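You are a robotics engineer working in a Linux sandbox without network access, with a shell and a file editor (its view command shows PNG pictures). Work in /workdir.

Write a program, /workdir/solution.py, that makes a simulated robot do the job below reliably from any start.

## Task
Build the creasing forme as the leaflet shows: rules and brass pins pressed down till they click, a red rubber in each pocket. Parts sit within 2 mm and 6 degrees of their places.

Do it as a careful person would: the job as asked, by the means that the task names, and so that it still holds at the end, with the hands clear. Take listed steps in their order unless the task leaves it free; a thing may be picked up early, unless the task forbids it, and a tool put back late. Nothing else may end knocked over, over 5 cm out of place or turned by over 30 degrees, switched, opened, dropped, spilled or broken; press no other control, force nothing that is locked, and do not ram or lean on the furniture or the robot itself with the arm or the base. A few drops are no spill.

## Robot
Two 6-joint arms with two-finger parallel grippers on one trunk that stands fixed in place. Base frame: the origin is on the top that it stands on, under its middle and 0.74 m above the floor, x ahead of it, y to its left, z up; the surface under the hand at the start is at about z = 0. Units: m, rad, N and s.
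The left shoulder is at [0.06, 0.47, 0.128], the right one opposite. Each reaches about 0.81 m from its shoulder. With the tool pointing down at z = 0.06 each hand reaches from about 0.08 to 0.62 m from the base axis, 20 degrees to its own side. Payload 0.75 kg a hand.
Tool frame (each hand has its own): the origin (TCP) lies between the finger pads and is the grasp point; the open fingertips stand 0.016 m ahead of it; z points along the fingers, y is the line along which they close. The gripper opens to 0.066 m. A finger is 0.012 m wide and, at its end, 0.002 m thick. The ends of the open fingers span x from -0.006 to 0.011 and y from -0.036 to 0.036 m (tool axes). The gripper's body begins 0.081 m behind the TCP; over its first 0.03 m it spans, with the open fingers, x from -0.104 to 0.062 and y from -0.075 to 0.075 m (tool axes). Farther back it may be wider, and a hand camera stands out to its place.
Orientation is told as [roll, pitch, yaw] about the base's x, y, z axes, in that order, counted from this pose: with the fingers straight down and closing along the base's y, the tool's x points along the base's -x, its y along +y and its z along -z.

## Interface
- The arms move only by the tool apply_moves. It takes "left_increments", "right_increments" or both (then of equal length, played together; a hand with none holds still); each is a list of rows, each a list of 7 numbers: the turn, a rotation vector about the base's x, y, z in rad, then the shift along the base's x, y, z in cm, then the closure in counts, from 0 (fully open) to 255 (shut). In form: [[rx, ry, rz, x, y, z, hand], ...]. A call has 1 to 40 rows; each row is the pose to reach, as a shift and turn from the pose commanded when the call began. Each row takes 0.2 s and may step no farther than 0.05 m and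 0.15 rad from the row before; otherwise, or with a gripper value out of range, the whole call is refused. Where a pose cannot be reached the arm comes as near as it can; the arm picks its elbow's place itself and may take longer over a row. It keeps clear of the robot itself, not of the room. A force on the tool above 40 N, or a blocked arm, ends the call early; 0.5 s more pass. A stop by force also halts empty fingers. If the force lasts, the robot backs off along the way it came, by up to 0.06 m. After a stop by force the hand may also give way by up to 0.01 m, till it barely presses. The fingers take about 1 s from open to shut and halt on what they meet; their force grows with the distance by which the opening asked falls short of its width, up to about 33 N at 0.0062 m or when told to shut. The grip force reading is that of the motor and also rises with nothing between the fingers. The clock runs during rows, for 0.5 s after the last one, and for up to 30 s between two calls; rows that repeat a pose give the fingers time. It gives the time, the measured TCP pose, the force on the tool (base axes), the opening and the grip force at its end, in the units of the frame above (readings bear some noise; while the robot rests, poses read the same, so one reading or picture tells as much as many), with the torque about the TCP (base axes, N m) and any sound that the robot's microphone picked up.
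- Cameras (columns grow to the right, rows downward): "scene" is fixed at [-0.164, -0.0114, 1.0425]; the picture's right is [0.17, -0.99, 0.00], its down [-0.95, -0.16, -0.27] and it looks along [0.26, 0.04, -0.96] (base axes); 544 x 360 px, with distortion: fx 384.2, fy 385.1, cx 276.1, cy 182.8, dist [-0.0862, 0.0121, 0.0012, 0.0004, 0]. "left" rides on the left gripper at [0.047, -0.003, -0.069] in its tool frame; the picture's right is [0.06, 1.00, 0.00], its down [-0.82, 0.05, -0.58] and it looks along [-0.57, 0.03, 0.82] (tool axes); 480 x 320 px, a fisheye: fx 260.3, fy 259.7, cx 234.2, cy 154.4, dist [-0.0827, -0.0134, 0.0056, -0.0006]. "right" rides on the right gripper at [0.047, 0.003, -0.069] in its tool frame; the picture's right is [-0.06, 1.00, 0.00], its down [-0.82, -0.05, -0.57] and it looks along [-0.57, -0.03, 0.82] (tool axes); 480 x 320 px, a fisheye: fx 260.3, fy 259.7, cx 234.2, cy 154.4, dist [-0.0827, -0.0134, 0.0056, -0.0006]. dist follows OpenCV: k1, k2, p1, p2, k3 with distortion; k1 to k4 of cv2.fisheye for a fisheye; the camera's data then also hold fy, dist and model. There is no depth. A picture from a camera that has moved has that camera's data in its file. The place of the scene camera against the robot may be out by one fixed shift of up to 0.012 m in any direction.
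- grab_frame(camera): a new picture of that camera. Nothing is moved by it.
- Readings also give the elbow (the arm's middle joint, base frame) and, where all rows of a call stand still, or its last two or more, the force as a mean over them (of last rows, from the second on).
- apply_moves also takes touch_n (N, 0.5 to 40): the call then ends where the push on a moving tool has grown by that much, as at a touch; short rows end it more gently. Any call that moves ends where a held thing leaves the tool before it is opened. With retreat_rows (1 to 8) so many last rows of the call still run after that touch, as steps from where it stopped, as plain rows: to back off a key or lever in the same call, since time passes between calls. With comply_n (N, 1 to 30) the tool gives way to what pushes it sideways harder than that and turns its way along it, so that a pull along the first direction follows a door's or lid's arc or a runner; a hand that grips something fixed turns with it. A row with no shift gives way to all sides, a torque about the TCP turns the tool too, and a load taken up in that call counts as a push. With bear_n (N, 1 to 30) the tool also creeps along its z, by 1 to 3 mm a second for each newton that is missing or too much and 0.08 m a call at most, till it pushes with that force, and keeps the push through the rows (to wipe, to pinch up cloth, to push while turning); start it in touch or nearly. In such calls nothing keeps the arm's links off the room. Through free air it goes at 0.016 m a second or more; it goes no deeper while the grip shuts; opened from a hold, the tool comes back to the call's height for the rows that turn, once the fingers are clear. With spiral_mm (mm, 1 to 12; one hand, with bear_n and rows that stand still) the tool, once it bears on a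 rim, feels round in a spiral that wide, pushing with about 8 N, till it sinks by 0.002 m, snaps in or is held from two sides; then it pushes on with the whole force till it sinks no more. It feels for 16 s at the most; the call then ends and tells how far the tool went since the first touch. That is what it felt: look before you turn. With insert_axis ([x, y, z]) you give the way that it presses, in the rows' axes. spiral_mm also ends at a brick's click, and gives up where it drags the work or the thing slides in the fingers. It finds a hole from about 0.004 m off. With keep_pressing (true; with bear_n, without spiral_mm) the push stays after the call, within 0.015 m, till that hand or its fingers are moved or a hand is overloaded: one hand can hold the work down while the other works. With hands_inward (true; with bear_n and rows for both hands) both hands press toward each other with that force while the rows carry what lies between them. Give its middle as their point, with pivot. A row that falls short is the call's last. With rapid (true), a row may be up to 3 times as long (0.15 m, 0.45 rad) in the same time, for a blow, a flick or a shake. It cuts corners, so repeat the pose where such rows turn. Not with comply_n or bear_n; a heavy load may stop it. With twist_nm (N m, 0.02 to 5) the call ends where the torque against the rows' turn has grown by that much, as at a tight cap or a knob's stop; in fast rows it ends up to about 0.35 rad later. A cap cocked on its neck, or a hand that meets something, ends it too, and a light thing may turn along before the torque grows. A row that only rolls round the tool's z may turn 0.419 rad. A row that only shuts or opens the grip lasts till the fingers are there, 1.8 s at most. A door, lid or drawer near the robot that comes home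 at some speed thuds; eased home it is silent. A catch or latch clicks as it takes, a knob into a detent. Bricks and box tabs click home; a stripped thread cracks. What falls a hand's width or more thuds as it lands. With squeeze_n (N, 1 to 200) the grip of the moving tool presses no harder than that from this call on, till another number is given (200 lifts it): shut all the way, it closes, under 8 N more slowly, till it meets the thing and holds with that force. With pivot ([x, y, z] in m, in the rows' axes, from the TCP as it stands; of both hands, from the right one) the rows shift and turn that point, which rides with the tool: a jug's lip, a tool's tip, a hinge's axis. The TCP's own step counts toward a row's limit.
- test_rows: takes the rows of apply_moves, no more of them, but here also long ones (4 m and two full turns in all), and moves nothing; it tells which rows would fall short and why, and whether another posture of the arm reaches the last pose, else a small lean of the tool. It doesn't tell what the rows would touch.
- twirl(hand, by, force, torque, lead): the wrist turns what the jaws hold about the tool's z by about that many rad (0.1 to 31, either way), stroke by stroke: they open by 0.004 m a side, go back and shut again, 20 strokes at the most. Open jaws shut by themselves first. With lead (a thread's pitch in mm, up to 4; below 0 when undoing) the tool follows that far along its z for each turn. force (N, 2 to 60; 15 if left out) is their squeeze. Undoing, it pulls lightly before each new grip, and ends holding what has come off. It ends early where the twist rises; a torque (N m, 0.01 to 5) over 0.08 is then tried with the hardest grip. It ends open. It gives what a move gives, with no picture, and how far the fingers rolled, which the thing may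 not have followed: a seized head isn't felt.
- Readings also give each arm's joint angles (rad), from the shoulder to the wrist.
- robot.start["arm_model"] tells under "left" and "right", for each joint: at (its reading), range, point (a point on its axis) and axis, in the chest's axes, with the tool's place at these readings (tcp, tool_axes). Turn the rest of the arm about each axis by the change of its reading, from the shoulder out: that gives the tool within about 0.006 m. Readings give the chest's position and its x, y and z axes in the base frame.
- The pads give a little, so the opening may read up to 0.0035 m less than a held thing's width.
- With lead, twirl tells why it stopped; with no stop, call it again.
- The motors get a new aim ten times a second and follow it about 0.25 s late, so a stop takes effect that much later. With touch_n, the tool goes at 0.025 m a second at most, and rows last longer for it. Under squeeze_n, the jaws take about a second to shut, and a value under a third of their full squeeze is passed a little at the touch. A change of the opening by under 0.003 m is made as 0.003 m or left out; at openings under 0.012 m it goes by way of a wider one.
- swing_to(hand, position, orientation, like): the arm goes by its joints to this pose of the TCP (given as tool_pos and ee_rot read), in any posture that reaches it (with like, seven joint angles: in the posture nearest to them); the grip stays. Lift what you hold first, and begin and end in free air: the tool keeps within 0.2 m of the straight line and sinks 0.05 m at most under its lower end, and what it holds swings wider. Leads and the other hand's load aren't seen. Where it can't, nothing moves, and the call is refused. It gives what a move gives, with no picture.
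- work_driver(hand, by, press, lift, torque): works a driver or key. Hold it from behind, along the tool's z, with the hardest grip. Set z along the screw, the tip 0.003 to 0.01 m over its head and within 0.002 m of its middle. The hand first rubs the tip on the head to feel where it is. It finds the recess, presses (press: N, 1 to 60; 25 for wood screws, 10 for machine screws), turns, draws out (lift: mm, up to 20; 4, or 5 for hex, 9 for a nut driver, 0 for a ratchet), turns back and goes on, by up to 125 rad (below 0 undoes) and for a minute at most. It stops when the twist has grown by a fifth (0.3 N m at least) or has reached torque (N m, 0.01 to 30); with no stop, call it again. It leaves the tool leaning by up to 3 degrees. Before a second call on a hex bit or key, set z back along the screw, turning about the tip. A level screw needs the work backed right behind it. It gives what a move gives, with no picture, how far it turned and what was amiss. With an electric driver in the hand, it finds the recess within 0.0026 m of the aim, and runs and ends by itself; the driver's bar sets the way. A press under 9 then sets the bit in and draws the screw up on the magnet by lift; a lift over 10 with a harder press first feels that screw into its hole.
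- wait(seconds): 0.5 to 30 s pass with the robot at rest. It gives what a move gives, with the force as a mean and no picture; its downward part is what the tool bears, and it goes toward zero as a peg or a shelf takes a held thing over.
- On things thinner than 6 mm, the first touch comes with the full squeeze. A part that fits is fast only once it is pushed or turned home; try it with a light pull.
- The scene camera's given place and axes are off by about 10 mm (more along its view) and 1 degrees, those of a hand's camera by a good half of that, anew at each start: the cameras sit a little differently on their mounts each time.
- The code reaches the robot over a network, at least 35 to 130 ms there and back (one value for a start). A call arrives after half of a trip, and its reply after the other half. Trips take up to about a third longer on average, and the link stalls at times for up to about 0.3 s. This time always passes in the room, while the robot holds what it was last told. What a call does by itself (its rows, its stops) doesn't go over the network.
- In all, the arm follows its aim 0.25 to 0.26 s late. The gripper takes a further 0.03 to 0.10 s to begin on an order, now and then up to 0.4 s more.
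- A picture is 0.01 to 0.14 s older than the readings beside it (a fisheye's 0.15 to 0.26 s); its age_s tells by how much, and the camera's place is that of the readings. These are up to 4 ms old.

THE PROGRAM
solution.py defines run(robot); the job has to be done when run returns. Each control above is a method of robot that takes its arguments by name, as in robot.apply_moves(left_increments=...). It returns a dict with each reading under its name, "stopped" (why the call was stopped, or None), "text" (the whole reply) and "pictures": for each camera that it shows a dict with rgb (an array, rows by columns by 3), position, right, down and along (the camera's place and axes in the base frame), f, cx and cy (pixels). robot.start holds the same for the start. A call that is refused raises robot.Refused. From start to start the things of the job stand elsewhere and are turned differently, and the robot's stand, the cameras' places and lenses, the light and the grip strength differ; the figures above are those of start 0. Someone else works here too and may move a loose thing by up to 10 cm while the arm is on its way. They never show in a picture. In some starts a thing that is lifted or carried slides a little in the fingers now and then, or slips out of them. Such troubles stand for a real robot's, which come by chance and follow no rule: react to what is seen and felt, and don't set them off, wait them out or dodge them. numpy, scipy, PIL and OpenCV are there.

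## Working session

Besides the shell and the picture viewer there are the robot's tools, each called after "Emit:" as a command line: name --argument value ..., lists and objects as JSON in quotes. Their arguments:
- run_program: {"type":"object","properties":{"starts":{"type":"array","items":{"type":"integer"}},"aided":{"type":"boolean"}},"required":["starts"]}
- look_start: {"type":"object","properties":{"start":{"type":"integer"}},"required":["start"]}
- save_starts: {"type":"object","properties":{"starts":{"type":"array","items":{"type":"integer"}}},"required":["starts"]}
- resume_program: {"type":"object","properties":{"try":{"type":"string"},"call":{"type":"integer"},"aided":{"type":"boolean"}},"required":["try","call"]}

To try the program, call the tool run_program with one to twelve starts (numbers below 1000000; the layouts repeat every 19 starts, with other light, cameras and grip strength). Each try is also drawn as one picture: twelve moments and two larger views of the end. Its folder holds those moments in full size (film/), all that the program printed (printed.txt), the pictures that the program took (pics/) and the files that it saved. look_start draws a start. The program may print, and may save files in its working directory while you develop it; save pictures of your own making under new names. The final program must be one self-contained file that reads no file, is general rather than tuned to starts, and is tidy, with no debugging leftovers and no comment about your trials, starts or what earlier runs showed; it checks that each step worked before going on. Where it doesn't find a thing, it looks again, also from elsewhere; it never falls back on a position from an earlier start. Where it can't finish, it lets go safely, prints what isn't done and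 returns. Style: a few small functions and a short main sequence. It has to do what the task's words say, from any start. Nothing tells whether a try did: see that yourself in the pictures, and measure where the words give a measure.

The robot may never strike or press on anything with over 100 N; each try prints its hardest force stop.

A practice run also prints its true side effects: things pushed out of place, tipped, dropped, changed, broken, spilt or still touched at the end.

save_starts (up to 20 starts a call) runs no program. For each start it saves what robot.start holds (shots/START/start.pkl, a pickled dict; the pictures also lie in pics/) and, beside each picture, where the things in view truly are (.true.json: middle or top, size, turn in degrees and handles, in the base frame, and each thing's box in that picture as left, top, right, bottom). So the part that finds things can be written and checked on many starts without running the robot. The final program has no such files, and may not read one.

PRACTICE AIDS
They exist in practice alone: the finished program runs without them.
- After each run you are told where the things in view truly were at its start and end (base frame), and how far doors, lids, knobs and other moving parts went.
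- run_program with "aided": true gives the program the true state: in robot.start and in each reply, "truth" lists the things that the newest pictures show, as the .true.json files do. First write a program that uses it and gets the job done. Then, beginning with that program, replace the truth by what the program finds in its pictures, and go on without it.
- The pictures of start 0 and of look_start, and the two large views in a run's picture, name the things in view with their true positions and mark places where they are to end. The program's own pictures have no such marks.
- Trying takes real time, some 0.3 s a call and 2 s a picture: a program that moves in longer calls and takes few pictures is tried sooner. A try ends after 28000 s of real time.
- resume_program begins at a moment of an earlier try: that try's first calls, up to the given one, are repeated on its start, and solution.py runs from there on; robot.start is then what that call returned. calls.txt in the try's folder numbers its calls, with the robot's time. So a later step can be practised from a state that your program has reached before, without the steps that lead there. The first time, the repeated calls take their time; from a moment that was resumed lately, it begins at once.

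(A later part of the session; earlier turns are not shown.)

Emit:
run_program --starts '[404,587,763,765,768,769,770,772,773,774,775,776]' --aided true

```text
start 404: the program ran to its end; ended at 1779 s after 1735 calls; force stops 0; side effects: none; picture: runs/037_start404/film.png
truly, at the start (base frame, m): ejection rubber middle [0.562, 0.158, 0.009], turned 129.0 degrees; ejection rubber middle [0.562, 0.217, 0.009], turned 102.0 degrees; ejection rubber middle [0.598, 0.274, 0.009], turned 126.0 degrees; ejection rubber middle [0.541, 0.373, 0.009], turned 103.0 degrees; long creasing rule middle [0.36, -0.373, 0.022], turned 72.0 degrees; long creasing rule middle [0.371, -0.338, 0.022], turned 72.0 degrees; long creasing rule middle [0.382, -0.304, 0.022], turned 72.0 degrees; long creasing rule middle [0.393, -0.27, 0.022], turned 72.0 degrees; medium creasing rule middle [0.455, 0.27, 0.022], turned 89.0 degrees; medium creasing rule middle [0.419, 0.27, 0.022], turned 89.0 degrees; medium creasing rule middle [0.383, 0.271, 0.022], turned 89.0 degrees; medium creasing rule middle [0.347, 0.272, 0.022], turned 89.0 degrees; short creasing rule middle [0.457, 0.344, 0.022], turned 89.0 degrees; short creasing rule middle [0.421, 0.344, 0.022], turned 89.0 degrees; short creasing rule middle [0.385, 0.345, 0.022], turned 89.0 degrees; short creasing rule middle [0.349, 0.346, 0.022], turned 89.0 degrees
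truly, at the end (base frame, m): ejection rubber middle [0.425, 0.07, 0.021], turned 89.0 degrees; ejection rubber middle [0.425, 0.02, 0.021], turned 91.0 degrees; ejection rubber middle [0.425, -0.03, 0.021], turned 90.0 degrees; ejection rubber middle [0.425, -0.08, 0.021], turned 90.0 degrees; long creasing rule middle [0.425, 0.05, 0.017], turned -90.0 degrees; long creasing rule middle [0.425, -0.01, 0.017], turned -90.0 degrees; long creasing rule middle [0.425, -0.05, 0.017], turned 90.0 degrees; long creasing rule middle [0.425, -0.11, 0.017], turned 90.0 degrees; medium creasing rule middle [0.378, -0.08, 0.017], turned 90.0 degrees; medium creasing rule middle [0.472, 0.02, 0.017], turned 90.0 degrees; medium creasing rule middle [0.51, 0.02, 0.017], turned -90.0 degrees; medium creasing rule middle [0.34, -0.08, 0.017], turned 90.0 degrees; short creasing rule middle [0.378, -0.03, 0.017], turned 90.0 degrees; short creasing rule middle [0.378, 0.07, 0.017], turned 90.0 degrees; short creasing rule middle [0.472, 0.07, 0.017], turned 90.0 degrees; short creasing rule middle [0.472, -0.03, 0.017], turned 90.0 degrees

start 587: the program ran to its end; ended at 1403 s after 1238 calls; force stops 0; side effects: none; picture: runs/037_start587/film.png
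truly, at the start (base frame, m): ejection rubber middle [0.022, -0.178, 0.009], turned -93.0 degrees; ejection rubber middle [-0.001, -0.224, 0.009], turned -92.0 degrees; ejection rubber middle [0.041, -0.32, 0.009], turned -92.0 degrees; ejection rubber middle [0.127, -0.348, 0.009], turned -127.0 degrees; long creasing rule middle [0.116, 0.317, 0.022], turned -99.0 degrees; long creasing rule middle [0.111, 0.281, 0.022], turned -99.0 degrees; long creasing rule middle [0.105, 0.245, 0.022], turned -99.0 degrees; long creasing rule middle [0.1, 0.21, 0.022], turned -99.0 degrees; medium creasing rule middle [0.207, -0.252, 0.022], turned -63.0 degrees; medium creasing rule middle [0.239, -0.236, 0.022], turned -63.0 degrees; medium creasing rule middle [0.271, -0.219, 0.022], turned -63.0 degrees; medium creasing rule middle [0.303, -0.203, 0.022], turned -63.0 degrees; short creasing rule middle [0.24, -0.318, 0.022], turned -63.0 degrees; short creasing rule middle [0.272, -0.302, 0.022], turned -63.0 degrees; short creasing rule middle [0.304, -0.286, 0.022], turned -63.0 degrees; short creasing rule middle [0.336, -0.269, 0.022], turned -63.0 degrees
truly, at the end (base frame, m): ejection rubber middle [0.175, 0.08, 0.021], turned 90.0 degrees; long creasing rule middle [0.175, 0.11, 0.017], turned -90.0 degrees; long creasing rule middle [0.175, -0.05, 0.017], turned -90.0 degrees; long creasing rule middle [0.175, 0.01, 0.017], turned -90.0 degrees; medium creasing rule middle [0.09, -0.02, 0.017], turned -90.0 degrees; medium creasing rule middle [0.26, 0.08, 0.017], turned -90.0 degrees; medium creasing rule middle [0.222, 0.08, 0.017], turned -90.0 degrees; short creasing rule middle [0.222, 0.03, 0.017], turned -90.0 degrees; short creasing rule middle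 [0.222, -0.07, 0.017], turned -90.0 degrees; brass lay pin middle [0.087, 0.095, 0.017], turned -40.0 degrees; brass lay pin middle [0.193, -0.109, 0.017], turned -158.0 degrees; short rule holder middle [0.268, -0.258, 0.009], turned -63.0 degrees; long rule holder middle [0.088, 0.269, 0.009], turned -99.0 degrees; leaflet middle [0.391, 0.1, 0.133], turned -88.0 degrees; little tea carton middle [0.24, 0.811, 0.027], turned -94.0 degrees; little tea carton middle [0.16, 0.811, 0.027], turned -93.0 degrees

start 763: the program ran to its end; ended at 1453 s after 1431 calls; force stops 2, the hardest at 49 N; side effects: none; picture: runs/037_start763/film.png
truly, at the start (base frame, m): ejection rubber middle [0.346, 0.154, 0.009], turned 109.0 degrees; ejection rubber middle [0.243, 0.319, 0.009], turned 96.0 degrees; ejection rubber middle [0.293, 0.278, 0.009], turned 122.0 degrees; ejection rubber middle [0.185, 0.473, 0.009], turned 59.0 degrees; long creasing rule middle [0.105, -0.283, 0.022], turned 58.0 degrees; long creasing rule middle [0.125, -0.252, 0.022], turned 58.0 degrees; long creasing rule middle [0.144, -0.222, 0.022], turned 58.0 degrees; long creasing rule middle [0.163, -0.192, 0.022], turned 58.0 degrees; medium creasing rule middle [0.095, 0.236, 0.022], turned 85.0 degrees; medium creasing rule middle [0.059, 0.239, 0.022], turned 85.0 degrees; medium creasing rule middle [0.023, 0.243, 0.022], turned 85.0 degrees; medium creasing rule middle [-0.013, 0.246, 0.022], turned 85.0 degrees; short creasing rule middle [0.101, 0.31, 0.022], turned 85.0 degrees; short creasing rule middle [0.066, 0.313, 0.022], turned 85.0 degrees; short creasing rule middle [0.03, 0.316, 0.022], turned 85.0 degrees; short creasing rule middle [-0.006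, 0.32, 0.022], turned 85.0 degrees
truly, at the end (base frame, m): ejection rubber middle [0.175, 0.12, 0.021], turned 90.0 degrees; ejection rubber middle [0.175, -0.03, 0.021], turned 90.0 degrees; ejection rubber middle [0.175, 0.07, 0.021], turned 91.0 degrees; ejection rubber middle [0.175, 0.02, 0.021], turned 90.0 degrees; long creasing rule middle [0.175, 0.1, 0.017], turned -90.0 degrees; long creasing rule middle [0.175, 0.04, 0.017], turned -90.0 degrees; long creasing rule middle [0.175, 0.0, 0.017], turned -90.0 degrees; long creasing rule middle [0.175, -0.06, 0.017], turned -90.0 degrees; medium creasing rule middle [0.09, -0.03, 0.017], turned 90.0 degrees; medium creasing rule middle [0.128, -0.03, 0.017], turned 90.0 degrees; medium creasing rule middle [0.222, 0.07, 0.017], turned 90.0 degrees; medium creasing rule middle [0.26, 0.07, 0.017], turned 90.0 degrees; short creasing rule middle [0.128, 0.02, 0.017], turned 90.0 degrees; short creasing rule middle [0.128, 0.12, 0.017], turned -90.0 degrees; brass lay pin middle [0.157, 0.159, 0.017], turned 63.0 degrees; brass lay pin middle [0.263, -0.045, 0.017], turned 76.0 degrees

start 765: the program ran to its end; ended at 1669 s after 1578 calls; force stops 0; side effects: none; picture: runs/037_start765/film.png
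truly, at the start (base frame, m): ejection rubber middle [0.562, 0.158, 0.009], turned 129.0 degrees; ejection rubber middle [0.562, 0.217, 0.009], turned 102.0 degrees; ejection rubber middle [0.598, 0.274, 0.009], turned 126.0 degrees; ejection rubber middle [0.541, 0.373, 0.009], turned 103.0 degrees; long creasing rule middle [0.36, -0.373, 0.022], turned 72.0 degrees; long creasing rule middle [0.371, -0.338, 0.022], turned 72.0 degrees; long creasing rule middle [0.382, -0.304, 0.022], turned 72.0 degrees; long creasing rule middle [0.393, -0.27, 0.022], turned 72.0 degrees; medium creasing rule middle [0.455, 0.27, 0.022], turned 89.0 degrees; medium creasing rule middle [0.419, 0.27, 0.022], turned 89.0 degrees; medium creasing rule middle [0.383, 0.271, 0.022], turned 89.0 degrees; medium creasing rule middle [0.347, 0.272, 0.022], turned 89.0 degrees; short creasing rule middle [0.457, 0.344, 0.022], turned 89.0 degrees; short creasing rule middle [0.421, 0.344, 0.022], turned 89.0 degrees; short creasing rule middle [0.385, 0.345, 0.022], turned 89.0 degrees; short creasing rule middle [0.349, 0.346, 0.022], turned 89.0 degrees
truly, at the end (base frame, m): ejection rubber middle [0.425, 0.07, 0.021], turned 90.0 degrees; ejection rubber middle [0.425, -0.03, 0.021], turned 90.0 degrees; ejection rubber middle [0.425, 0.02, 0.021], turned 90.0 degrees; ejection rubber middle [0.425, -0.08, 0.021], turned 90.0 degrees; long creasing rule middle [0.425, 0.05, 0.017], turned -90.0 degrees; long creasing rule middle [0.425, -0.01, 0.017], turned -90.0 degrees; long creasing rule middle [0.425, -0.05, 0.017], turned 90.0 degrees; long creasing rule middle [0.425, -0.11, 0.017], turned 90.0 degrees; medium creasing rule middle [0.378, -0.08, 0.017], turned 90.0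 degrees; medium creasing rule middle [0.472, 0.02, 0.017], turned 90.0 degrees; medium creasing rule middle [0.51, 0.02, 0.017], turned -90.0 degrees; medium creasing rule middle [0.34, -0.08, 0.017], turned 90.0 degrees; short creasing rule middle [0.378, -0.03, 0.017], turned 90.0 degrees; short creasing rule middle [0.378, 0.07, 0.017], turned 90.0 degrees; short creasing rule middle [0.472, 0.07, 0.017], turned 90.0 degrees; short creasing rule middle [0.472, -0.03, 0.017], turned 90.0 degrees

start 768: the program ran to its end; ended at 1259 s after 1220 calls; force stops 0; side effects: none; picture: runs/037_start768/film.png
truly, at the start (base frame, m): ejection rubber middle [-0.002, -0.167, 0.009], turned -61.0 degrees; ejection rubber middle [0.017, -0.253, 0.009], turned -126.0 degrees; ejection rubber middle [0.003, -0.297, 0.009], turned -104.0 degrees; ejection rubber middle [0.124, -0.249, 0.009], turned -115.0 degrees; long creasing rule middle [0.203, 0.369, 0.022], turned -64.0 degrees; long creasing rule middle [0.218, 0.336, 0.022], turned -64.0 degrees; long creasing rule middle [0.234, 0.304, 0.022], turned -64.0 degrees; long creasing rule middle [0.249, 0.271, 0.022], turned -64.0 degrees; medium creasing rule middle [0.235, -0.243, 0.022], turned -121.0 degrees; medium creasing rule middle [0.266, -0.262, 0.022], turned -121.0 degrees; medium creasing rule middle [0.297, -0.28, 0.022], turned -121.0 degrees; medium creasing rule middle [0.328, -0.298, 0.022], turned -121.0 degrees; short creasing rule middle [0.197, -0.307, 0.022], turned -121.0 degrees; short creasing rule middle [0.228, -0.325, 0.022], turned -121.0 degrees; short creasing rule middle [0.259, -0.344, 0.022], turned -121.0 degrees; short creasing rule middle [0.29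, -0.362, 0.022], turned -121.0 degrees
truly, at the end (base frame, m): ejection rubber middle [0.175, 0.03, 0.021], turned -90.0 degrees; ejection rubber middle [0.175, -0.02, 0.021], turned 90.0 degrees; ejection rubber middle [0.175, -0.07, 0.021], turned 90.0 degrees; ejection rubber middle [0.175, 0.08, 0.021], turned -90.0 degrees; long creasing rule middle [0.175, 0.11, 0.017], turned -90.0 degrees; long creasing rule middle [0.175, -0.05, 0.017], turned -90.0 degrees; long creasing rule middle [0.175, 0.01, 0.017], turned -90.0 degrees; long creasing rule middle [0.175, 0.05, 0.017], turned -90.0 degrees; medium creasing rule middle [0.26, 0.08, 0.017], turned -90.0 degrees; medium creasing rule middle [0.222, 0.08, 0.017], turned -90.0 degrees; medium creasing rule middle [0.128, -0.02, 0.017], turned -90.0 degrees; medium creasing rule middle [0.09, -0.02, 0.017], turned -90.0 degrees; short creasing rule middle [0.128, -0.07, 0.017], turned -90.0 degrees; short creasing rule middle [0.222, -0.07, 0.017], turned -90.0 degrees; brass lay pin middle [0.087, 0.095, 0.017], turned -44.0 degrees; brass lay pin middle [0.193, -0.109, 0.017], turned 4.0 degrees

start 769: the program ran to its end; ended at 1319 s after 1253 calls; force stops 0; side effects: none; picture: runs/037_start769/film.png
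truly, at the start (base frame, m): ejection rubber middle [0.01, -0.209, 0.009], turned -45.0 degrees; ejection rubber middle [0.002, -0.273, 0.009], turned -115.0 degrees; ejection rubber middle [0.082, -0.282, 0.009], turned -68.0 degrees; ejection rubber middle [0.067, -0.353, 0.009], turned -113.0 degrees; long creasing rule middle [0.29, 0.354, 0.022], turned -116.0 degrees; long creasing rule middle [0.275, 0.322, 0.022], turned -116.0 degrees; long creasing rule middle [0.259, 0.289, 0.022], turned -116.0 degrees; long creasing rule middle [0.244, 0.257, 0.022], turned -116.0 degrees; medium creasing rule middle [0.154, -0.224, 0.022], turned -98.0 degrees; medium creasing rule middle [0.19, -0.229, 0.022], turned -98.0 degrees; medium creasing rule middle [0.226, -0.234, 0.022], turned -98.0 degrees; medium creasing rule middle [0.261, -0.239, 0.022], turned -98.0 degrees; short creasing rule middle [0.144, -0.297, 0.022], turned -98.0 degrees; short creasing rule middle [0.18, -0.302, 0.022], turned -98.0 degrees; short creasing rule middle [0.216, -0.307, 0.022], turned -98.0 degrees; short creasing rule middle [0.251, -0.312, 0.022], turned -98.0 degrees
truly, at the end (base frame, m): ejection rubber middle [0.175, 0.08, 0.021], turned -90.0 degrees; ejection rubber middle [0.175, -0.02, 0.021], turned 90.0 degrees; ejection rubber middle [0.175, 0.03, 0.021], turned -90.0 degrees; ejection rubber middle [0.175, -0.07, 0.021], turned 90.0 degrees; long creasing rule middle [0.175, 0.01, 0.017], turned -90.0 degrees; long creasing rule middle [0.175, 0.11, 0.017], turned -90.0 degrees; long creasing rule middle [0.175, 0.05, 0.017], turned -90.0 degrees; long creasing rule middle [0.175, -0.05, 0.017], turned -90.0 degrees; medium creasing rule middle [0.222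, 0.08, 0.017], turned -90.0 degrees; medium creasing rule middle [0.128, -0.02, 0.017], turned -90.0 degrees; medium creasing rule middle [0.26, 0.08, 0.017], turned -90.0 degrees; medium creasing rule middle [0.09, -0.02, 0.017], turned -90.0 degrees; short creasing rule middle [0.222, 0.03, 0.017], turned -90.0 degrees; short creasing rule middle [0.128, -0.07, 0.017], turned -90.0 degrees; short creasing rule middle [0.128, 0.03, 0.017], turned -90.0 degrees; short creasing rule middle [0.222, -0.07, 0.017], turned -90.0 degrees

start 770: the program ran to its end; ended at 1252 s after 1214 calls; force stops 0; side effects: none; picture: runs/037_start770/film.png
truly, at the start (base frame, m): ejection rubber middle [0.01, -0.221, 0.009], turned -114.0 degrees; ejection rubber middle [0.142, -0.185, 0.009], turned -132.0 degrees; ejection rubber middle [0.043, -0.31, 0.009], turned -79.0 degrees; ejection rubber middle [0.122, -0.261, 0.009], turned -100.0 degrees; long creasing rule middle [0.218, 0.372, 0.022], turned -72.0 degrees; long creasing rule middle [0.229, 0.338, 0.022], turned -72.0 degrees; long creasing rule middle [0.24, 0.303, 0.022], turned -72.0 degrees; long creasing rule middle [0.251, 0.269, 0.022], turned -72.0 degrees; medium creasing rule middle [0.243, -0.26, 0.022], turned -100.0 degrees; medium creasing rule middle [0.279, -0.266, 0.022], turned -100.0 degrees; medium creasing rule middle [0.314, -0.272, 0.022], turned -100.0 degrees; medium creasing rule middle [0.35, -0.278, 0.022], turned -100.0 degrees; short creasing rule middle [0.231, -0.332, 0.022], turned -100.0 degrees; short creasing rule middle [0.266, -0.339, 0.022], turned -100.0 degrees; short creasing rule middle [0.302, -0.345, 0.022], turned -100.0 degrees;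 short creasing rule middle [0.337, -0.351, 0.022], turned -100.0 degrees
truly, at the end (base frame, m): ejection rubber middle [0.175, -0.02, 0.021], turned 90.0 degrees; ejection rubber middle [0.175, 0.08, 0.021], turned -90.0 degrees; ejection rubber middle [0.175, -0.07, 0.021], turned -90.0 degrees; ejection rubber middle [0.175, 0.03, 0.021], turned -90.0 degrees; long creasing rule middle [0.175, -0.05, 0.017], turned -90.0 degrees; long creasing rule middle [0.175, 0.01, 0.017], turned -90.0 degrees; long creasing rule middle [0.175, 0.05, 0.017], turned -90.0 degrees; long creasing rule middle [0.175, 0.11, 0.017], turned -90.0 degrees; medium creasing rule middle [0.09, -0.02, 0.017], turned -90.0 degrees; medium creasing rule middle [0.26, 0.08, 0.017], turned -90.0 degrees; medium creasing rule middle [0.222, 0.08, 0.017], turned -90.0 degrees; medium creasing rule middle [0.128, -0.02, 0.017], turned 90.0 degrees; short creasing rule middle [0.222, -0.07, 0.017], turned -90.0 degrees; short creasing rule middle [0.128, -0.07, 0.017], turned -90.0 degrees; short creasing rule middle [0.222, 0.03, 0.017], turned -90.0 degrees; short creasing rule middle [0.128, 0.03, 0.017], turned -90.0 degrees

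start 772: the program ran to its end; ended at 1268 s after 1154 calls; force stops 0; side effects: none; picture: runs/037_start772/film.png
truly, at the start (base frame, m): ejection rubber middle [0.163, 0.119, 0.009], turned 95.0 degrees; ejection rubber middle [0.346, 0.098, 0.009], turned 52.0 degrees; ejection rubber middle [0.252, 0.139, 0.009], turned 140.0 degrees; ejection rubber middle [0.318, 0.321, 0.009], turned 100.0 degrees; long creasing rule middle [0.206, -0.371, 0.022], turned 98.0 degrees; long creasing rule middle [0.201, -0.335, 0.022], turned 98.0 degrees; long creasing rule middle [0.196, -0.3, 0.022], turned 98.0 degrees; long creasing rule middle [0.191, -0.264, 0.022], turned 98.0 degrees; medium creasing rule middle [0.194, 0.255, 0.022], turned 108.0 degrees; medium creasing rule middle [0.16, 0.244, 0.022], turned 108.0 degrees; medium creasing rule middle [0.126, 0.233, 0.022], turned 108.0 degrees; medium creasing rule middle [0.091, 0.222, 0.022], turned 108.0 degrees; short creasing rule middle [0.172, 0.326, 0.022], turned 108.0 degrees; short creasing rule middle [0.138, 0.315, 0.022], turned 108.0 degrees; short creasing rule middle [0.103, 0.304, 0.022], turned 108.0 degrees; short creasing rule middle [0.069, 0.293, 0.022], turned 108.0 degrees
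truly, at the end (base frame, m): ejection rubber middle [0.175, -0.13, 0.021], turned 90.0 degrees; ejection rubber middle [0.175, -0.03, 0.021], turned 90.0 degrees; ejection rubber middle [0.175, -0.08, 0.021], turned -90.0 degrees; ejection rubber middle [0.175, 0.02, 0.021], turned 90.0 degrees; long creasing rule middle [0.175, 0.0, 0.017], turned 90.0 degrees; long creasing rule middle [0.175, -0.06, 0.017], turned 90.0 degrees; long creasing rule middle [0.175, -0.1, 0.017], turned 90.0 degrees; long creasing rule middle [0.175, -0.16, 0.017], turned 90.0 degrees; medium creasing rule middle [0.128, -0.13, 0.017], turned 90.0 degrees; medium creasing rule middle [0.222, -0.03, 0.017], turned 90.0 degrees; medium creasing rule middle [0.26, -0.03, 0.017], turned 90.0 degrees; medium creasing rule middle [0.09, -0.13, 0.017], turned 90.0 degrees; short creasing rule middle [0.222, -0.08, 0.017], turned 90.0 degrees; short creasing rule middle [0.222, 0.02, 0.017], turned 90.0 degrees; brass lay pin middle [0.263, -0.145, 0.017], turned 120.0 degrees; brass lay pin middle [0.263, 0.04, 0.017], turned 121.0 degrees

start 773: the program ran to its end; ended at 1394 s after 1372 calls; force stops 0; side effects: none; picture: runs/037_start773/film.png
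truly, at the start (base frame, m): ejection rubber middle [0.317, 0.09, 0.009], turned 63.0 degrees; ejection rubber middle [0.257, 0.16, 0.009], turned 99.0 degrees; ejection rubber middle [0.345, 0.254, 0.009], turned 75.0 degrees; ejection rubber middle [0.274, 0.218, 0.009], turned 123.0 degrees; long creasing rule middle [0.199, -0.356, 0.022], turned 59.0 degrees; long creasing rule middle [0.218, -0.325, 0.022], turned 59.0 degrees; long creasing rule middle [0.236, -0.294, 0.022], turned 59.0 degrees; long creasing rule middle [0.255, -0.263, 0.022], turned 59.0 degrees; medium creasing rule middle [0.16, 0.164, 0.022], turned 97.0 degrees; medium creasing rule middle [0.124, 0.16, 0.022], turned 97.0 degrees; medium creasing rule middle [0.088, 0.156, 0.022], turned 97.0 degrees; medium creasing rule middle [0.053, 0.151, 0.022], turned 97.0 degrees; short creasing rule middle [0.151, 0.238, 0.022], turned 97.0 degrees; short creasing rule middle [0.115, 0.234, 0.022], turned 97.0 degrees; short creasing rule middle [0.079, 0.229, 0.022], turned 97.0 degrees; short creasing rule middle [0.044, 0.225, 0.022], turned 97.0 degrees
truly, at the end (base frame, m): ejection rubber middle [0.175, -0.08, 0.021], turned 90.0 degrees; ejection rubber middle [0.175, -0.13, 0.021], turned 90.0 degrees; ejection rubber middle [0.175, 0.02, 0.021], turned 90.0 degrees; ejection rubber middle [0.175, -0.03, 0.021], turned 90.0 degrees; long creasing rule middle [0.175, 0.0, 0.017], turned 90.0 degrees; long creasing rule middle [0.175, -0.06, 0.017], turned 90.0 degrees; long creasing rule middle [0.175, -0.1, 0.017], turned 90.0 degrees; long creasing rule middle [0.175, -0.16, 0.017], turned 90.0 degrees; medium creasing rule middle [0.09, -0.13, 0.017], turned 90.0 degrees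; medium creasing rule middle [0.26, -0.03, 0.017], turned 90.0 degrees; medium creasing rule middle [0.222, -0.03, 0.017], turned 90.0 degrees; medium creasing rule middle [0.128, -0.13, 0.017], turned 90.0 degrees; short creasing rule middle [0.128, 0.02, 0.017], turned 90.0 degrees; short creasing rule middle [0.128, -0.08, 0.017], turned 90.0 degrees; short creasing rule middle [0.222, -0.08, 0.017], turned 90.0 degrees; short creasing rule middle [0.222, 0.02, 0.017], turned 90.0 degrees

start 774: the program ran to its end; ended at 1333 s after 1285 calls; force stops 0; side effects: none; picture: runs/037_start774/film.png
truly, at the start (base frame, m): ejection rubber middle [0.335, 0.089, 0.009], turned 85.0 degrees; ejection rubber middle [0.34, 0.205, 0.009], turned 66.0 degrees; ejection rubber middle [0.356, 0.281, 0.009], turned 132.0 degrees; ejection rubber middle [0.283, 0.215, 0.009], turned 59.0 degrees; long creasing rule middle [0.256, -0.403, 0.022], turned 87.0 degrees; long creasing rule middle [0.258, -0.367, 0.022], turned 87.0 degrees; long creasing rule middle [0.26, -0.331, 0.022], turned 87.0 degrees; long creasing rule middle [0.262, -0.295, 0.022], turned 87.0 degrees; medium creasing rule middle [0.185, 0.166, 0.022], turned 69.0 degrees; medium creasing rule middle [0.151, 0.179, 0.022], turned 69.0 degrees; medium creasing rule middle [0.117, 0.192, 0.022], turned 69.0 degrees; medium creasing rule middle [0.084, 0.204, 0.022], turned 69.0 degrees; short creasing rule middle [0.211, 0.236, 0.022], turned 69.0 degrees; short creasing rule middle [0.177, 0.248, 0.022], turned 69.0 degrees; short creasing rule middle [0.143, 0.261, 0.022], turned 69.0 degrees; short creasing rule middle [0.11, 0.274, 0.022], turned 69.0 degrees
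truly, at the end (base frame, m): ejection rubber middle [0.175, 0.02, 0.021], turned 90.0 degrees; ejection rubber middle [0.175, -0.03, 0.021], turned 90.0 degrees; ejection rubber middle [0.175, -0.13, 0.021], turned 90.0 degrees; ejection rubber middle [0.175, -0.08, 0.021], turned 90.0 degrees; long creasing rule middle [0.175, -0.06, 0.017], turned 90.0 degrees; long creasing rule middle [0.175, -0.1, 0.017], turned 90.0 degrees; long creasing rule middle [0.175, 0.0, 0.017], turned 90.0 degrees; long creasing rule middle [0.175, -0.16, 0.017], turned 90.0 degrees; medium creasing rule middle [0.26, -0.03, 0.017], turned 90.0 degrees; medium creasing rule middle [0.128, -0.13, 0.017], turned 90.0 degrees; medium creasing rule middle [0.09, -0.13, 0.017], turned 90.0 degrees; medium creasing rule middle [0.222, -0.03, 0.017], turned 90.0 degrees; short creasing rule middle [0.128, 0.02, 0.017], turned 90.0 degrees; short creasing rule middle [0.128, -0.08, 0.017], turned 90.0 degrees; short creasing rule middle [0.222, -0.08, 0.017], turned 90.0 degrees; short creasing rule middle [0.222, 0.02, 0.017], turned 90.0 degrees

start 775: the program ran to its end; ended at 451 s after 293 calls; force stops 0; side effects: none; picture: runs/037_start775/film.png
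truly, at the start (base frame, m): ejection rubber middle [0.082, -0.154, 0.009], turned -43.0 degrees; ejection rubber middle [0.044, -0.208, 0.009], turned -118.0 degrees; ejection rubber middle [0.042, -0.247, 0.009], turned -93.0 degrees; ejection rubber middle [0.126, -0.305, 0.009], turned -96.0 degrees; long creasing rule middle [0.307, 0.283, 0.022], turned -94.0 degrees; long creasing rule middle [0.305, 0.247, 0.022], turned -94.0 degrees; long creasing rule middle [0.302, 0.211, 0.022], turned -94.0 degrees; long creasing rule middle [0.299, 0.175, 0.022], turned -94.0 degrees; medium creasing rule middle [0.206, -0.204, 0.022], turned -78.0 degrees; medium creasing rule middle [0.241, -0.196, 0.022], turned -78.0 degrees; medium creasing rule middle [0.276, -0.189, 0.022], turned -78.0 degrees; medium creasing rule middle [0.311, -0.182, 0.022], turned -78.0 degrees; short creasing rule middle [0.221, -0.276, 0.022], turned -78.0 degrees; short creasing rule middle [0.256, -0.269, 0.022], turned -78.0 degrees; short creasing rule middle [0.291, -0.262, 0.022], turned -78.0 degrees; short creasing rule middle [0.326, -0.254, 0.022], turned -78.0 degrees
truly, at the end (base frame, m): ejection rubber middle [0.082, -0.154, 0.009], turned -43.0 degrees; ejection rubber middle [0.044, -0.208, 0.009], turned -118.0 degrees; ejection rubber middle [0.042, -0.247, 0.009], turned -93.0 degrees; ejection rubber middle [0.126, -0.305, 0.009], turned -96.0 degrees; long creasing rule middle [0.175, 0.05, 0.017], turned 90.0 degrees; long creasing rule middle [0.175, 0.01, 0.017], turned 90.0 degrees; long creasing rule middle [0.175, -0.05, 0.017], turned 90.0 degrees; long creasing rule middle [0.243, 0.054, 0.018], turned 87.0 degrees; medium creasing rule middle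 [0.206, -0.204, 0.022], turned -78.0 degrees; medium creasing rule middle [0.241, -0.196, 0.022], turned -78.0 degrees; medium creasing rule middle [0.276, -0.189, 0.022], turned -78.0 degrees; medium creasing rule middle [0.311, -0.182, 0.022], turned -78.0 degrees; short creasing rule middle [0.221, -0.276, 0.022], turned -78.0 degrees; short creasing rule middle [0.256, -0.269, 0.022], turned -78.0 degrees; short creasing rule middle [0.291, -0.262, 0.022], turned -78.0 degrees; short creasing rule middle [0.326, -0.254, 0.022], turned -78.0 degrees

start 776: the program ran to its end; ended at 1316 s after 1246 calls; force stops 0; side effects: none; picture: runs/037_start776/film.png
truly, at the start (base frame, m): ejection rubber middle [0.025, -0.092, 0.009], turned -86.0 degrees; ejection rubber middle [0.144, -0.305, 0.009], turned -129.0 degrees; ejection rubber middle [0.069, -0.227, 0.009], turned -96.0 degrees; ejection rubber middle [0.016, -0.252, 0.009], turned -101.0 degrees; long creasing rule middle [0.261, 0.37, 0.022], turned -54.0 degrees; long creasing rule middle [0.282, 0.341, 0.022], turned -54.0 degrees; long creasing rule middle [0.304, 0.312, 0.022], turned -54.0 degrees; long creasing rule middle [0.325, 0.283, 0.022], turned -54.0 degrees; medium creasing rule middle [0.215, -0.224, 0.022], turned -89.0 degrees; medium creasing rule middle [0.251, -0.224, 0.022], turned -89.0 degrees; medium creasing rule middle [0.287, -0.223, 0.022], turned -89.0 degrees; medium creasing rule middle [0.323, -0.223, 0.022], turned -89.0 degrees; short creasing rule middle [0.216, -0.298, 0.022], turned -89.0 degrees; short creasing rule middle [0.252, -0.298, 0.022], turned -89.0 degrees; short creasing rule middle [0.288, -0.297, 0.022], turned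 -89.0 degrees; short creasing rule middle [0.324, -0.297, 0.022], turned -89.0 degrees
truly, at the end (base frame, m): ejection rubber middle [0.175, -0.02, 0.021], turned -90.0 degrees; ejection rubber middle [0.175, 0.08, 0.021], turned 90.0 degrees; ejection rubber middle [0.175, 0.03, 0.021], turned 90.0 degrees; ejection rubber middle [0.175, -0.07, 0.021], turned 90.0 degrees; long creasing rule middle [0.175, -0.05, 0.017], turned -90.0 degrees; long creasing rule middle [0.175, 0.01, 0.017], turned -90.0 degrees; long creasing rule middle [0.175, 0.05, 0.017], turned -90.0 degrees; long creasing rule middle [0.175, 0.11, 0.017], turned 90.0 degrees; medium creasing rule middle [0.26, 0.08, 0.017], turned -90.0 degrees; medium creasing rule middle [0.09, -0.02, 0.017], turned -90.0 degrees; medium creasing rule middle [0.222, 0.08, 0.017], turned -90.0 degrees; medium creasing rule middle [0.128, -0.02, 0.017], turned -90.0 degrees; short creasing rule middle [0.222, -0.07, 0.017], turned -90.0 degrees; short creasing rule middle [0.128, 0.03, 0.017], turned -90.0 degrees; short creasing rule middle [0.222, 0.03, 0.017], turned -90.0 degrees; short creasing rule middle [0.128, -0.07, 0.017], turned 90.0 degrees
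```

```bash
cd /workdir; for d in runs/037_start*; do echo "$d: $(grep -c failed $d/out.txt) failed; $(grep -E '^END' $d/out.txt | cut -c1-150)"; grep -E 'TROUBLE|GAVE|LOST' $d/out.txt | cut -c1-110 | sort | uniq -c | head -6; done; grep -n -i -E "\* .*force" runs/037_start763/out.txt | cut -c1-250
```

```text
runs/037_start404: 12 failed; END [] ej:30/0 ej:30/0 ej:30/0 ej:30/0 lo:28/0 lo:28/0 lo:28/0 lo:28/0 me:28/0 me:28/0 me:28/0 me:28/0 sh:28/0 sh:28/0 sh:28/0 sh:28/0
runs/037_start587: 19 failed; END [] ej:30/0 ej:30/0 ej:30/0 ej:30/0 lo:28/0 lo:28/0 lo:28/0 lo:28/0 me:28/0 me:28/0 me:28/0 me:28/0 sh:28/0 sh:28/0 sh:28/0 sh:28/0
      1   GAVE UP at [ 30. -85.]
      1 LOST? 0.0  (array([ 0.08, -0.02,  0.09]), [([0.09, -0.02, 0.021], -90.0, 4, [0.008, 0.034]), ([0.237, -0.236, 
      1 TROUBLE Starting afresh: stopped in row 3 (right hand): the held thing left the tool; the commanded pose is no
      3 TROUBLE Starting afresh: the arm fell short.
runs/037_start763: 10 failed; END [] ej:30/0 ej:30/0 ej:30/0 ej:30/0 lo:28/0 lo:28/0 lo:28/0 lo:28/0 me:28/0 me:28/0 me:28/0 me:28/0 sh:28/0 sh:28/0 sh:28/0 br:28/1
      1 TROUBLE Starting afresh: the rubber was not seen.
runs/037_start765: 7 failed; END [] ej:30/0 ej:30/0 ej:30/0 ej:30/0 lo:28/0 lo:28/0 lo:28/0 lo:28/0 me:28/0 me:28/0 me:28/0 me:28/0 sh:28/0 sh:28/0 sh:28/0 sh:28/0
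runs/037_start768: 7 failed; END [] ej:30/0 ej:30/0 ej:30/0 ej:30/0 lo:28/0 lo:28/0 lo:28/0 lo:28/0 me:28/0 me:28/0 me:28/0 me:28/0 sh:28/0 sh:28/0 sh:28/0 sh:28/0
runs/037_start769: 9 failed; END [] ej:30/0 ej:30/0 ej:30/0 ej:30/0 lo:28/0 lo:28/0 lo:28/0 lo:28/0 me:28/0 me:28/0 me:28/0 me:28/0 sh:28/0 sh:28/0 sh:28/0 sh:28/0
runs/037_start770: 4 failed; END [] ej:30/0 ej:30/0 ej:30/0 ej:30/0 lo:28/0 lo:28/0 lo:28/0 lo:28/0 me:28/0 me:28/0 me:28/0 me:28/0 sh:28/0 sh:28/0 sh:28/0 sh:28/0
runs/037_start772: 4 failed; END [] ej:30/0 ej:30/0 ej:30/0 ej:30/0 lo:28/0 lo:28/0 lo:28/0 lo:28/0 me:28/0 me:28/0 me:28/0 me:28/0 sh:28/0 sh:28/0 sh:28/0 sh:28/0
runs/037_start773: 7 failed; END [] ej:30/0 ej:30/0 ej:30/0 ej:30/0 lo:28/0 lo:28/0 lo:28/0 lo:28/0 me:28/0 me:28/0 me:28/0 me:28/0 sh:28/0 sh:28/0 sh:28/0 sh:28/0
runs/037_start774: 6 failed; END [] ej:30/0 ej:30/0 ej:30/0 ej:30/0 lo:28/0 lo:28/0 lo:28/0 lo:28/0 me:28/0 me:28/0 me:28/0 me:28/0 sh:28/0 sh:28/0 sh:28/0 sh:28/0
runs/037_start775: 16 failed; END ['long rule', 'medium rule', 'medium rule', 'medium rule', 'medium rule', 'short rule', 'short rule', 'short rule', 'short rule', 'rubber', 'rubbe
      1 LOST? 0.0  (array([0.22, 0.03, 0.09]), [([0.307, 0.283, 0.022], -94.0, 0, [0.01, 0.033]), ([0.305, 0.247, 0.02
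     14 TROUBLE Starting afresh: no long rule can be brought to its place.
      1 TROUBLE Starting afresh: stopped in row 17 (left hand): the held thing left the tool; the commanded pose is no
runs/037_start776: 9 failed; END [] ej:30/0 ej:30/0 ej:30/0 ej:30/0 lo:28/0 lo:28/0 lo:28/0 lo:28/0 me:28/0 me:28/0 me:28/0 me:28/0 sh:28/0 sh:28/0 sh:28/0 sh:28/0
      1 LOST? 0.0  (array([ 0.09, -0.03,  0.09]), [([0.26, 0.08, 0.017], -90.0, 0, [0.005, 0.028]), ([0.09, -0.02, 0.0
      1 TROUBLE Starting afresh: stopped in row 3 (right hand): the held thing left the tool; the commanded pose is no
      1 TROUBLE Starting afresh: the rubber was not seen.
750:    * 954.4 stopped in row 1 (left hand): the force on the tool passed its limit at 40 N (the readings are from after the stop); the commanded pose is now the measured one
787:    * 1004.8 stopped in row 10 (left hand): the force on the tool passed its limit at 49 N (the readings are from after the stop); the commanded pose is now the measured one
```

```bash
cd /workdir && grep -n -E "^checkpoint|^long" runs/037_start775/out.txt | head -14; grep -v "      sight" runs/037_start775/out.txt | grep -n -B32 -A8 -m1 -E "LOST|TROUBLE" | cut -c1-220
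```

```text
1:checkpoint 0
26:checkpoint 26
30:long rule [('left', 1.0, 0, array([60.,  0.]))] True 103.2
40:checkpoint 49
41:long rule [('left', 1.1, 0, array([60.,  0.]))] True 131.1
78:checkpoint 96
79:long rule [('left', 1.2, 0, array([0., 0.]))] True 181.4
117:checkpoint 144
133:checkpoint 161
134:long rule [('left', 2.0, 0, array([-40.,   0.]))] True 251.3
171:checkpoint 207
175:checkpoint 214
179:checkpoint 220
183:checkpoint 226
1-checkpoint 0
2-survey forme 731 1.00 0.96 [ -2.19  -0.77 -86.89 166.75  -1.15  26.93]
3-offsets [ 0.    0.68  0.58 -1.23  0.42  0.22] [173.06   8.18] -86.64415456777421 [0.02 0.02 0.   0.   0.   0.  ]
4-fingers 170 0.9550561797752809 [-0.69 -0.28  0.35 -3.89  2.09  7.19]
5-offsets [-0.   -0.14  0.43 -0.65  1.66  0.12] [172.81  10.15] -87.2282947289614 [0.03 0.01 0.   0.   0.   0.02]
6-offsets [ 0.02  0.16  0.01 -1.19  1.6  -2.55] [172.28   8.88] -89.87372408741702 [0.73 0.15 0.17 0.42 0.78 0.45]
7-offsets [ 0.04  0.12  0.11 -1.    1.7  -1.73] [170.94   9.28] -89.05699387867995 [1.38 0.75 0.27 1.49 0.88 0.49]
8-offsets [ 0.08  0.02  0.24 -1.25  1.58 -2.71] [171.76   9.51] -90.03059863151447 [1.78 2.1  0.69 2.29 0.89 0.59]
9-offsets [ 0.07  0.04  0.19 -1.26  1.63 -2.66] [172.01   9.42] -89.97341213394792 [1.65 2.02 0.69 2.26 1.02 0.7 ]
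10-survey forme 762 1.00 0.95 [  0.52  -2.73 -90.54 187.81   5.38  18.07]
11-offsets [ 0.    0.11 -0.23  2.27 -0.78 -0.32] [174.11  15.24] -90.01225592634351 [0.02 0.04 0.   0.   0.   0.01]
12-fingers 163 0.9157303370786517 [ 0.48 -0.08 -0.08 -2.14  2.52  1.57]
13-offsets [ 0.   -0.08 -0.23  2.73 -0.5  -0.35] [170.52  16.84] -89.76814091819175 [0.02 0.04 0.   0.   0.   0.01]
14-offsets [ 0.02  0.04 -0.36  2.67 -0.64 -0.59] [169.78  16.97] -89.45378994844388 [0.72 0.36 0.33 0.79 0.92 0.55]
15-offsets [ 0.02 -0.06 -0.17  2.48 -0.61 -1.34] [170.65  15.86] -88.80324523792292 [1.32 0.57 0.82 2.27 1.34 0.61]
16-offsets [ 0.2  -0.2   0.04  2.55 -0.65 -1.21] [168.33  16.04] -88.7403945395784 [1.42 0.73 0.89 2.75 1.05 0.84]
17-offsets [ 0.22 -0.44  0.42  2.53 -0.78 -1.41] [168.02  15.39] -88.51120141379639 [1.42 0.65 0.95 2.6  1.19 1.12]
18-checkpoint 26
19-survey rack of short rules 236 0.65 0.94 [   0.1    -0.43  -76.91  263.41 -218.11   18.75]
20-  failed that is the other rack
21-survey rack of long rules 234 0.65 0.92 [ -0.87  -0.72 -94.   277.99 231.41  17.96]
22-long rule [('left', 1.0, 0, array([60.,  0.]))] True 103.2
23-  closed long rule [ 0.56 -0.32 -0.39  1.   -0.65  0.18] opening 0.0017
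24-    * 123.5 stopped in row 17 (left hand): the held thing left the tool; the commanded pose is now the measured one
25-  failed stopped in row 17 (left hand): the held thing left the tool; the commanded pose is now the measured one
26:LOST? 0.0  (array([0.22, 0.03, 0.09]), [([0.307, 0.283, 0.022], -94.0, 0, [0.01, 0.033]), ([0.305, 0.247, 0.022], -94.0, 0, [0.01, 0.033]), ([0.302, 0.211, 0.022], -94.0, 0, [0.01, 0.033]), ([0.243, 0.054, 0.018], 87.
27-TROUBLE Starting afresh: stopped in row 17 (left hand): the held thing left the tool; the commanded pose is now the measured one.
28-checkpoint 49
29-long rule [('left', 1.1, 0, array([60.,  0.]))] True 131.1
30-  closed long rule [-0.07 -0.14  0.17 -0.76  0.46 -0.09] opening 0.0017
31-  tamp [ 0.02  0.04 -0.03 -0.09 -0.01 -1.2 ] long c [0.175, -0.058, 0.029] y90 t0 [0.017, 0.04] dz18.7
32-  hold 0.159 0.2 0.0 long c [0.175, -0.058, 0.053] y91 t1 [0.041, 0.065] dz18.9
33-  off [ 0.    0.19  0.   -0.98  0.   -1.29]
34-  enter 0 2 [-1  1] q2 1.40 miss
```

```bash
cd /workdir && ls runs | sed 's/_start.*//' | sort | uniq -c | tail -14 | tr '\n' ' '; echo; for f in $(grep -l "left the tool" runs/0*/out.txt); do grep -v "      sight" $f | grep -B3 -E "\* .*left the tool" | grep -E "closed|left the tool|enter|stage|tamp|push" | cut -c1-100 | sed "s|^|$(basename $(dirname $f)) |"; done; echo; sed -n 735,800p runs/037_start763/out.txt | cut -c1-170
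```

```text
      3 024       8 025      12 026       6 027       1 028       1 029       8 030       8 031      10 032      12 033      12 034       1 035      12 036      12 037 
020_start0     * 572.4 stopped in row 3 (left hand): the held thing left the tool; the commanded pose is now th
025_start1     * 69.8 stopped in row 1 (left hand): the held thing left the tool; the commanded pose is now the
026_start13     * 116.8 stopped in row 6 (right hand): the held thing left the tool; the commanded pose is now t
026_start13       push 5.9 [ 0.04  0.08 -0.04 -1.04 -0.19 -5.54] [0.6, 17.4, 11.6]  medium [0.09, -0.129, 0.023]
026_start13       push 9.8 [ 0.05  0.14 -0.02 -1.05 -0.18 -5.59] [-1.9, 19.9, 11.4]  medium [0.09, -0.129, 0.023
026_start13   pushed 9.8 sunk 5.6  medium [0.09, -0.129, 0.023] y90 t5 [0.009, 0.037] dz24.3
026_start13     * 292.5 stopped in row 5 (left hand): the held thing left the tool; the commanded pose is now th
026_start14   tamp [-0.01 -0.46 -0.35  0.75 -0.98  1.88] medium [0.081, -0.134, 0.029] y90 t1 [0.017, 0.04] dz28
026_start14   enter 5 4 [ 1 -1] q2 0.95 miss [-0.1   0.58  4.15]
026_start14     * 575.6 stopped in row 9 (left hand): the held thing left the tool; the commanded pose is now th
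026_start5   pushed 9.8 sunk 11.2 snap -
026_start5     * 2373.4 stopped in row 6 (left hand): the held thing left the tool; the commanded pose is now t
026_start6       push 9.8 [-0.14 -0.06  0.19 -0.62 -0.08 -8.11] [-0.7, 5.7, 10.5]  -
026_start6       push 15.7 [-0.14 -0.06  0.19 -0.21 -0.09 -8.56] [-1.3, 1.4, 11.4]  -
026_start6   pushed 15.7 sunk 8.6  -
026_start6     * 1233.3 heard: snap | stopped in row 2 (left hand): the held thing left the tool; the commanded
030_start13   closed medium rule [ 0.1  -0.2   0.12  0.35 -0.78  0.41] opening 0.0016
030_start13     * 751.9 stopped in row 6 (left hand): the held thing left the tool; the commanded pose is now th
030_start5     * 1713.4 stopped in row 6 (left hand): the held thing left the tool; the commanded pose is now t
030_start5       push 15.7 [  0.01   0.56  -0.07  -2.42   0.05 -10.22] [-1.9, -3.4, 16.5]  -
030_start5     * 1849.2 stopped in row 6 (right hand): the held thing left the tool; the commanded pose is now 
031_start3       push 8.7 high 0.2 [0.9, -3.1, 15.0]  medium [0.09, -0.03, 0.017] y90 t0 [0.005, 0.029] dz17.3
031_start3     * 432.2 stopped in row 3 (left hand): the held thing left the tool; the commanded pose is now th
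033_start217   closed brass pin [-0.04 -0.17 -0.09 -0.5   1.24  0.15] opening 0.0086
033_start217     * 1380.8 stopped in row 6 (right hand): the held thing left the tool; the commanded pose is now 
033_start386   closed long rule [-0.36 -0.02  0.28  0.14 -0.07 -0.06] opening 0.0017
033_start386     * 222.3 stopped in row 1 (left hand): the held thing left the tool; the commanded pose is now th
033_start389   closed long rule [-0.03  0.2  -0.39 -0.49 -0.24 -0.88] opening 0.0016
033_start389     * 122.2 stopped in row 6 (left hand): the held thing left the tool; the commanded pose is now th
034_start409   closed long rule [-0.12  0.08  0.07 -0.31 -0.14  0.41] opening 0.0018
034_start409     * 301.7 stopped in row 6 (left hand): the held thing left the tool; the commanded pose is now th
037_start587       push 13.2 high 0.6 [-1.6, -7.1, 9.3]  medium [0.09, -0.02, 0.018] y-90 t0 [0.006, 0.029] dz18.
037_start587     * 471.3 stopped in row 3 (right hand): the held thing left the tool; the commanded pose is now t
037_start775   closed long rule [ 0.56 -0.32 -0.39  1.   -0.65  0.18] opening 0.0017
037_start775     * 123.5 stopped in row 17 (left hand): the held thing left the tool; the commanded pose is now t
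037_start776       push 13.2 high 0.9 [-0.3, 6.6, 17.4]  medium [0.09, -0.02, 0.018] y-90 t1 [0.006, 0.03] dz18.0
037_start776     * 564.6 stopped in row 3 (right hand): the held thing left the tool; the commanded pose is now t

      push 1.5 high 8.7 [-3.7, 8.5, 0.9]  short  [0.128, 0.12, 0.025] y-90 t1 [0.013, 0.037] dz17.6
      sight forme 147 0.85 [ 0.07  0.04 -0.07 -0.32  0.35 -0.19]
      push 1.5 high 6.1 [-1.4, 11.6, 0.8]  short  [0.128, 0.12, 0.023] y-90 t0 [0.011, 0.034] dz17.2
      push 1.5 high 4.6 [-0.3, -2.3, 6.5]  short  [0.128, 0.12, 0.021] y-90 t0 [0.009, 0.033] dz17.6
      push 5.5 high 3.1 [0.5, -2.5, 7.2]  short  [0.128, 0.12, 0.019] y-90 t0 [0.008, 0.031] dz18.2
      push 5.5 high 1.3 [-1.3, 8.5, 7.4]  short  [0.128, 0.12, 0.018] y-90 t0 [0.006, 0.03] dz17.4
    * 939.4 heard: snap
      push 5.5 high 0.4 [1.4, -4.5, 17.8] snap short  [0.128, 0.12, 0.017] y-90 t0 [0.005, 0.028] dz17.4
  pushed 5.5 left 0.4 snap short  [0.128, 0.12, 0.017] y-90 t0 [0.005, 0.028] dz17.4
  placed 0 snap short  [0.128, 0.12, 0.017] y-90 t0 [0.005, 0.028] dz61.7
checkpoint 921
rubber 80 0.83 [  0.22   0.27 153.36 180.64 470.5   15.97]
draw out [180.64 470.5   15.97] [242.64 470.86  15.97] [1.0, 0.99, 0.98, 0.92, 0.92, 0.88, 0.88]
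      sight rubber 82 0.85 [ 0.16 -0.12  3.56  2.71  1.9  10.41]
  radius 0.12998234420558333
    * 954.4 stopped in row 1 (left hand): the force on the tool passed its limit at 40 N (the readings are from after the stop); the commanded pose is now the measured on
  failed stopped in row 1 (left hand): the force on the tool passed its limit at 40 N (the readings are from after the stop); the commanded pose is now the measured one
rubber 70 0.73 [ -0.1   -0.1    4.19 238.38 317.08  15.74]
rubber [('left', 0.1, 0, array([-70.,   0.]))] True 956.8
      sight rubber 96 1.00 [ 0.01  0.   -4.17 -2.69 -2.74 -0.66]
      sight rubber 96 1.00 [ 0.01 -0.   -0.09 -0.32 -0.76 -1.21]
      sight rubber 96 1.00 [-0.    0.01 -0.45 -0.1   0.14 -0.58]
      sight rubber 96 1.00 [-0.01  0.01  0.31  0.25 -0.45  0.36]
  closed rubber [ 0.1  -0.12  0.05  0.62  0.3   0.1 ] opening 0.0146
      sight forme 238 0.72 [-0.1  -0.56  0.43  2.32 -2.63 -0.69]
      sight forme 157 0.73 [-0.11  0.06 -0.1  -0.78  0.21  0.59]
      sight forme 143 0.72 [ 0.37 -0.07  0.23 -0.05 -0.04  0.33]
  tamp [ 0.51  0.07  0.08 -0.42  0.86  0.38] ejecti [0.153, -0.029, 0.026] y90 t0 [0.017, 0.035] dz17.5
      sight forme 208 0.78 [-0.29  0.02 -0.14  0.05 -0.07 -1.15]
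  hold 0.403 -0.6 0.0 ejecti [0.154, -0.03, 0.048] y90 t0 [0.038, 0.057] dz17.9
  off [0.   0.19 0.   1.21 0.   0.47]
      sight forme 199 0.83 [ 0.4   0.02  0.11 -0.29  0.07  0.03]
      sight forme 162 0.74 [-0.2  -0.03 -0.13 -0.19  0.57 -0.41]
      sight forme 154 0.75 [-0.01  0.12 -0.01 -0.99 -0.    0.14]
      sight forme 149 0.77 [ 0.21 -0.09 -0.01  0.16 -0.88  1.33]
      sight forme 156 0.76 [-0.01 -0.03  0.03 -0.16  0.52 -0.87]
  enter 0 3 [-1  1] q2 1.56 miss
      sight forme 148 0.77 [ 0.16  0.11  0.11  0.37 -0.13  0.02]
    stage [-2.72 -2.33 -1.74] low 0.0 ejecti [0.176, -0.03, 0.028] y89 t16 [0.015, 0.04] dz17.5
      sight forme 136 0.72 [ 0.14 -0.05 -0.09 -0.91 -0.05 -0.28]
    stage [ 0.32 -0.38 -3.73] low 0.0 ejecti [0.174, -0.028, 0.026] y88 t16 [0.013, 0.038] dz17.7
      sight forme 145 0.64 [-0.37 -0.76  0.38 -0.6   0.03  0.71]
    stage [ 2.86  0.56 -4.16] low 0.0 ejecti [0.175, -0.029, 0.022] y90 t0 [0.013, 0.031] dz17.9
      push 4.0 high 1.1 [-4.9, 20.1, -1.3]  ejecti [0.175, -0.029, 0.022] y90 t0 [0.013, 0.031] dz17.9
      push 6.6 high 0.7 [-5.8, 17.7, 6.6]  ejecti [0.175, -0.029, 0.021] y90 t1 [0.012, 0.03] dz18.5
  pushed 6.6 left 0.7  ejecti [0.175, -0.029, 0.021] y90 t1 [0.012, 0.03] dz18.5
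  placed 0  ejecti [0.175, -0.03, 0.021] y90 t0 [0.012, 0.03] dz63.2
checkpoint 972
rubber 74 0.77 [  0.15   0.14 144.77 181.83 468.41  16.39]
draw out [181.83 468.41  16.39] [243.83 467.71  16.39] [1.0, 0.99, 0.97, 0.93, 0.91, 0.89, 0.87]
      sight rubber 70 0.73 [ 0.09 -0.13  1.9   2.57  0.52  9.78]
  radius 0.13419248117198762
    * 1004.8 stopped in row 10 (left hand): the force on the tool passed its limit at 49 N (the readings are from after the stop); the commanded pose is now the measured 
  failed stopped in row 10 (left hand): the force on the tool passed its limit at 49 N (the readings are from after the stop); the commanded pose is now the measured one
rubber 94 0.98 [ -0.44  -0.04  32.4  289.26 276.66  15.71]
rubber [('left', 0.1, 0, array([-20.,   0.]))] True 1008.2
      sight rubber 0 0.00 [-0.  0. -0.  0.  0. -0.]
  failed the rubber was not seen
TROUBLE Starting afresh: the rubber was not seen.
checkpoint 986
rubber 74 0.77 [  0.24   0.09 143.28 181.2  468.1   16.47]
draw out [181.2  468.1   16.47] [243.2  467.23  16.47] [1.0, 0.99, 0.96, 0.94, 0.9, 0.89, 0.86]
      sight rubber 58 0.60 [-0.01 -0.05 -1.07 -0.19 -2.05  4.92]
  radius 0.1337246550516618
  opening 0.015 ejecti [0.189, 0.466, 0.009] y88 t1 [0.0, 0.018] dz8.1
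rubber 84 0.88 [ -0.14  -0.02  -0.15 245.48 464.71  16.75]
```

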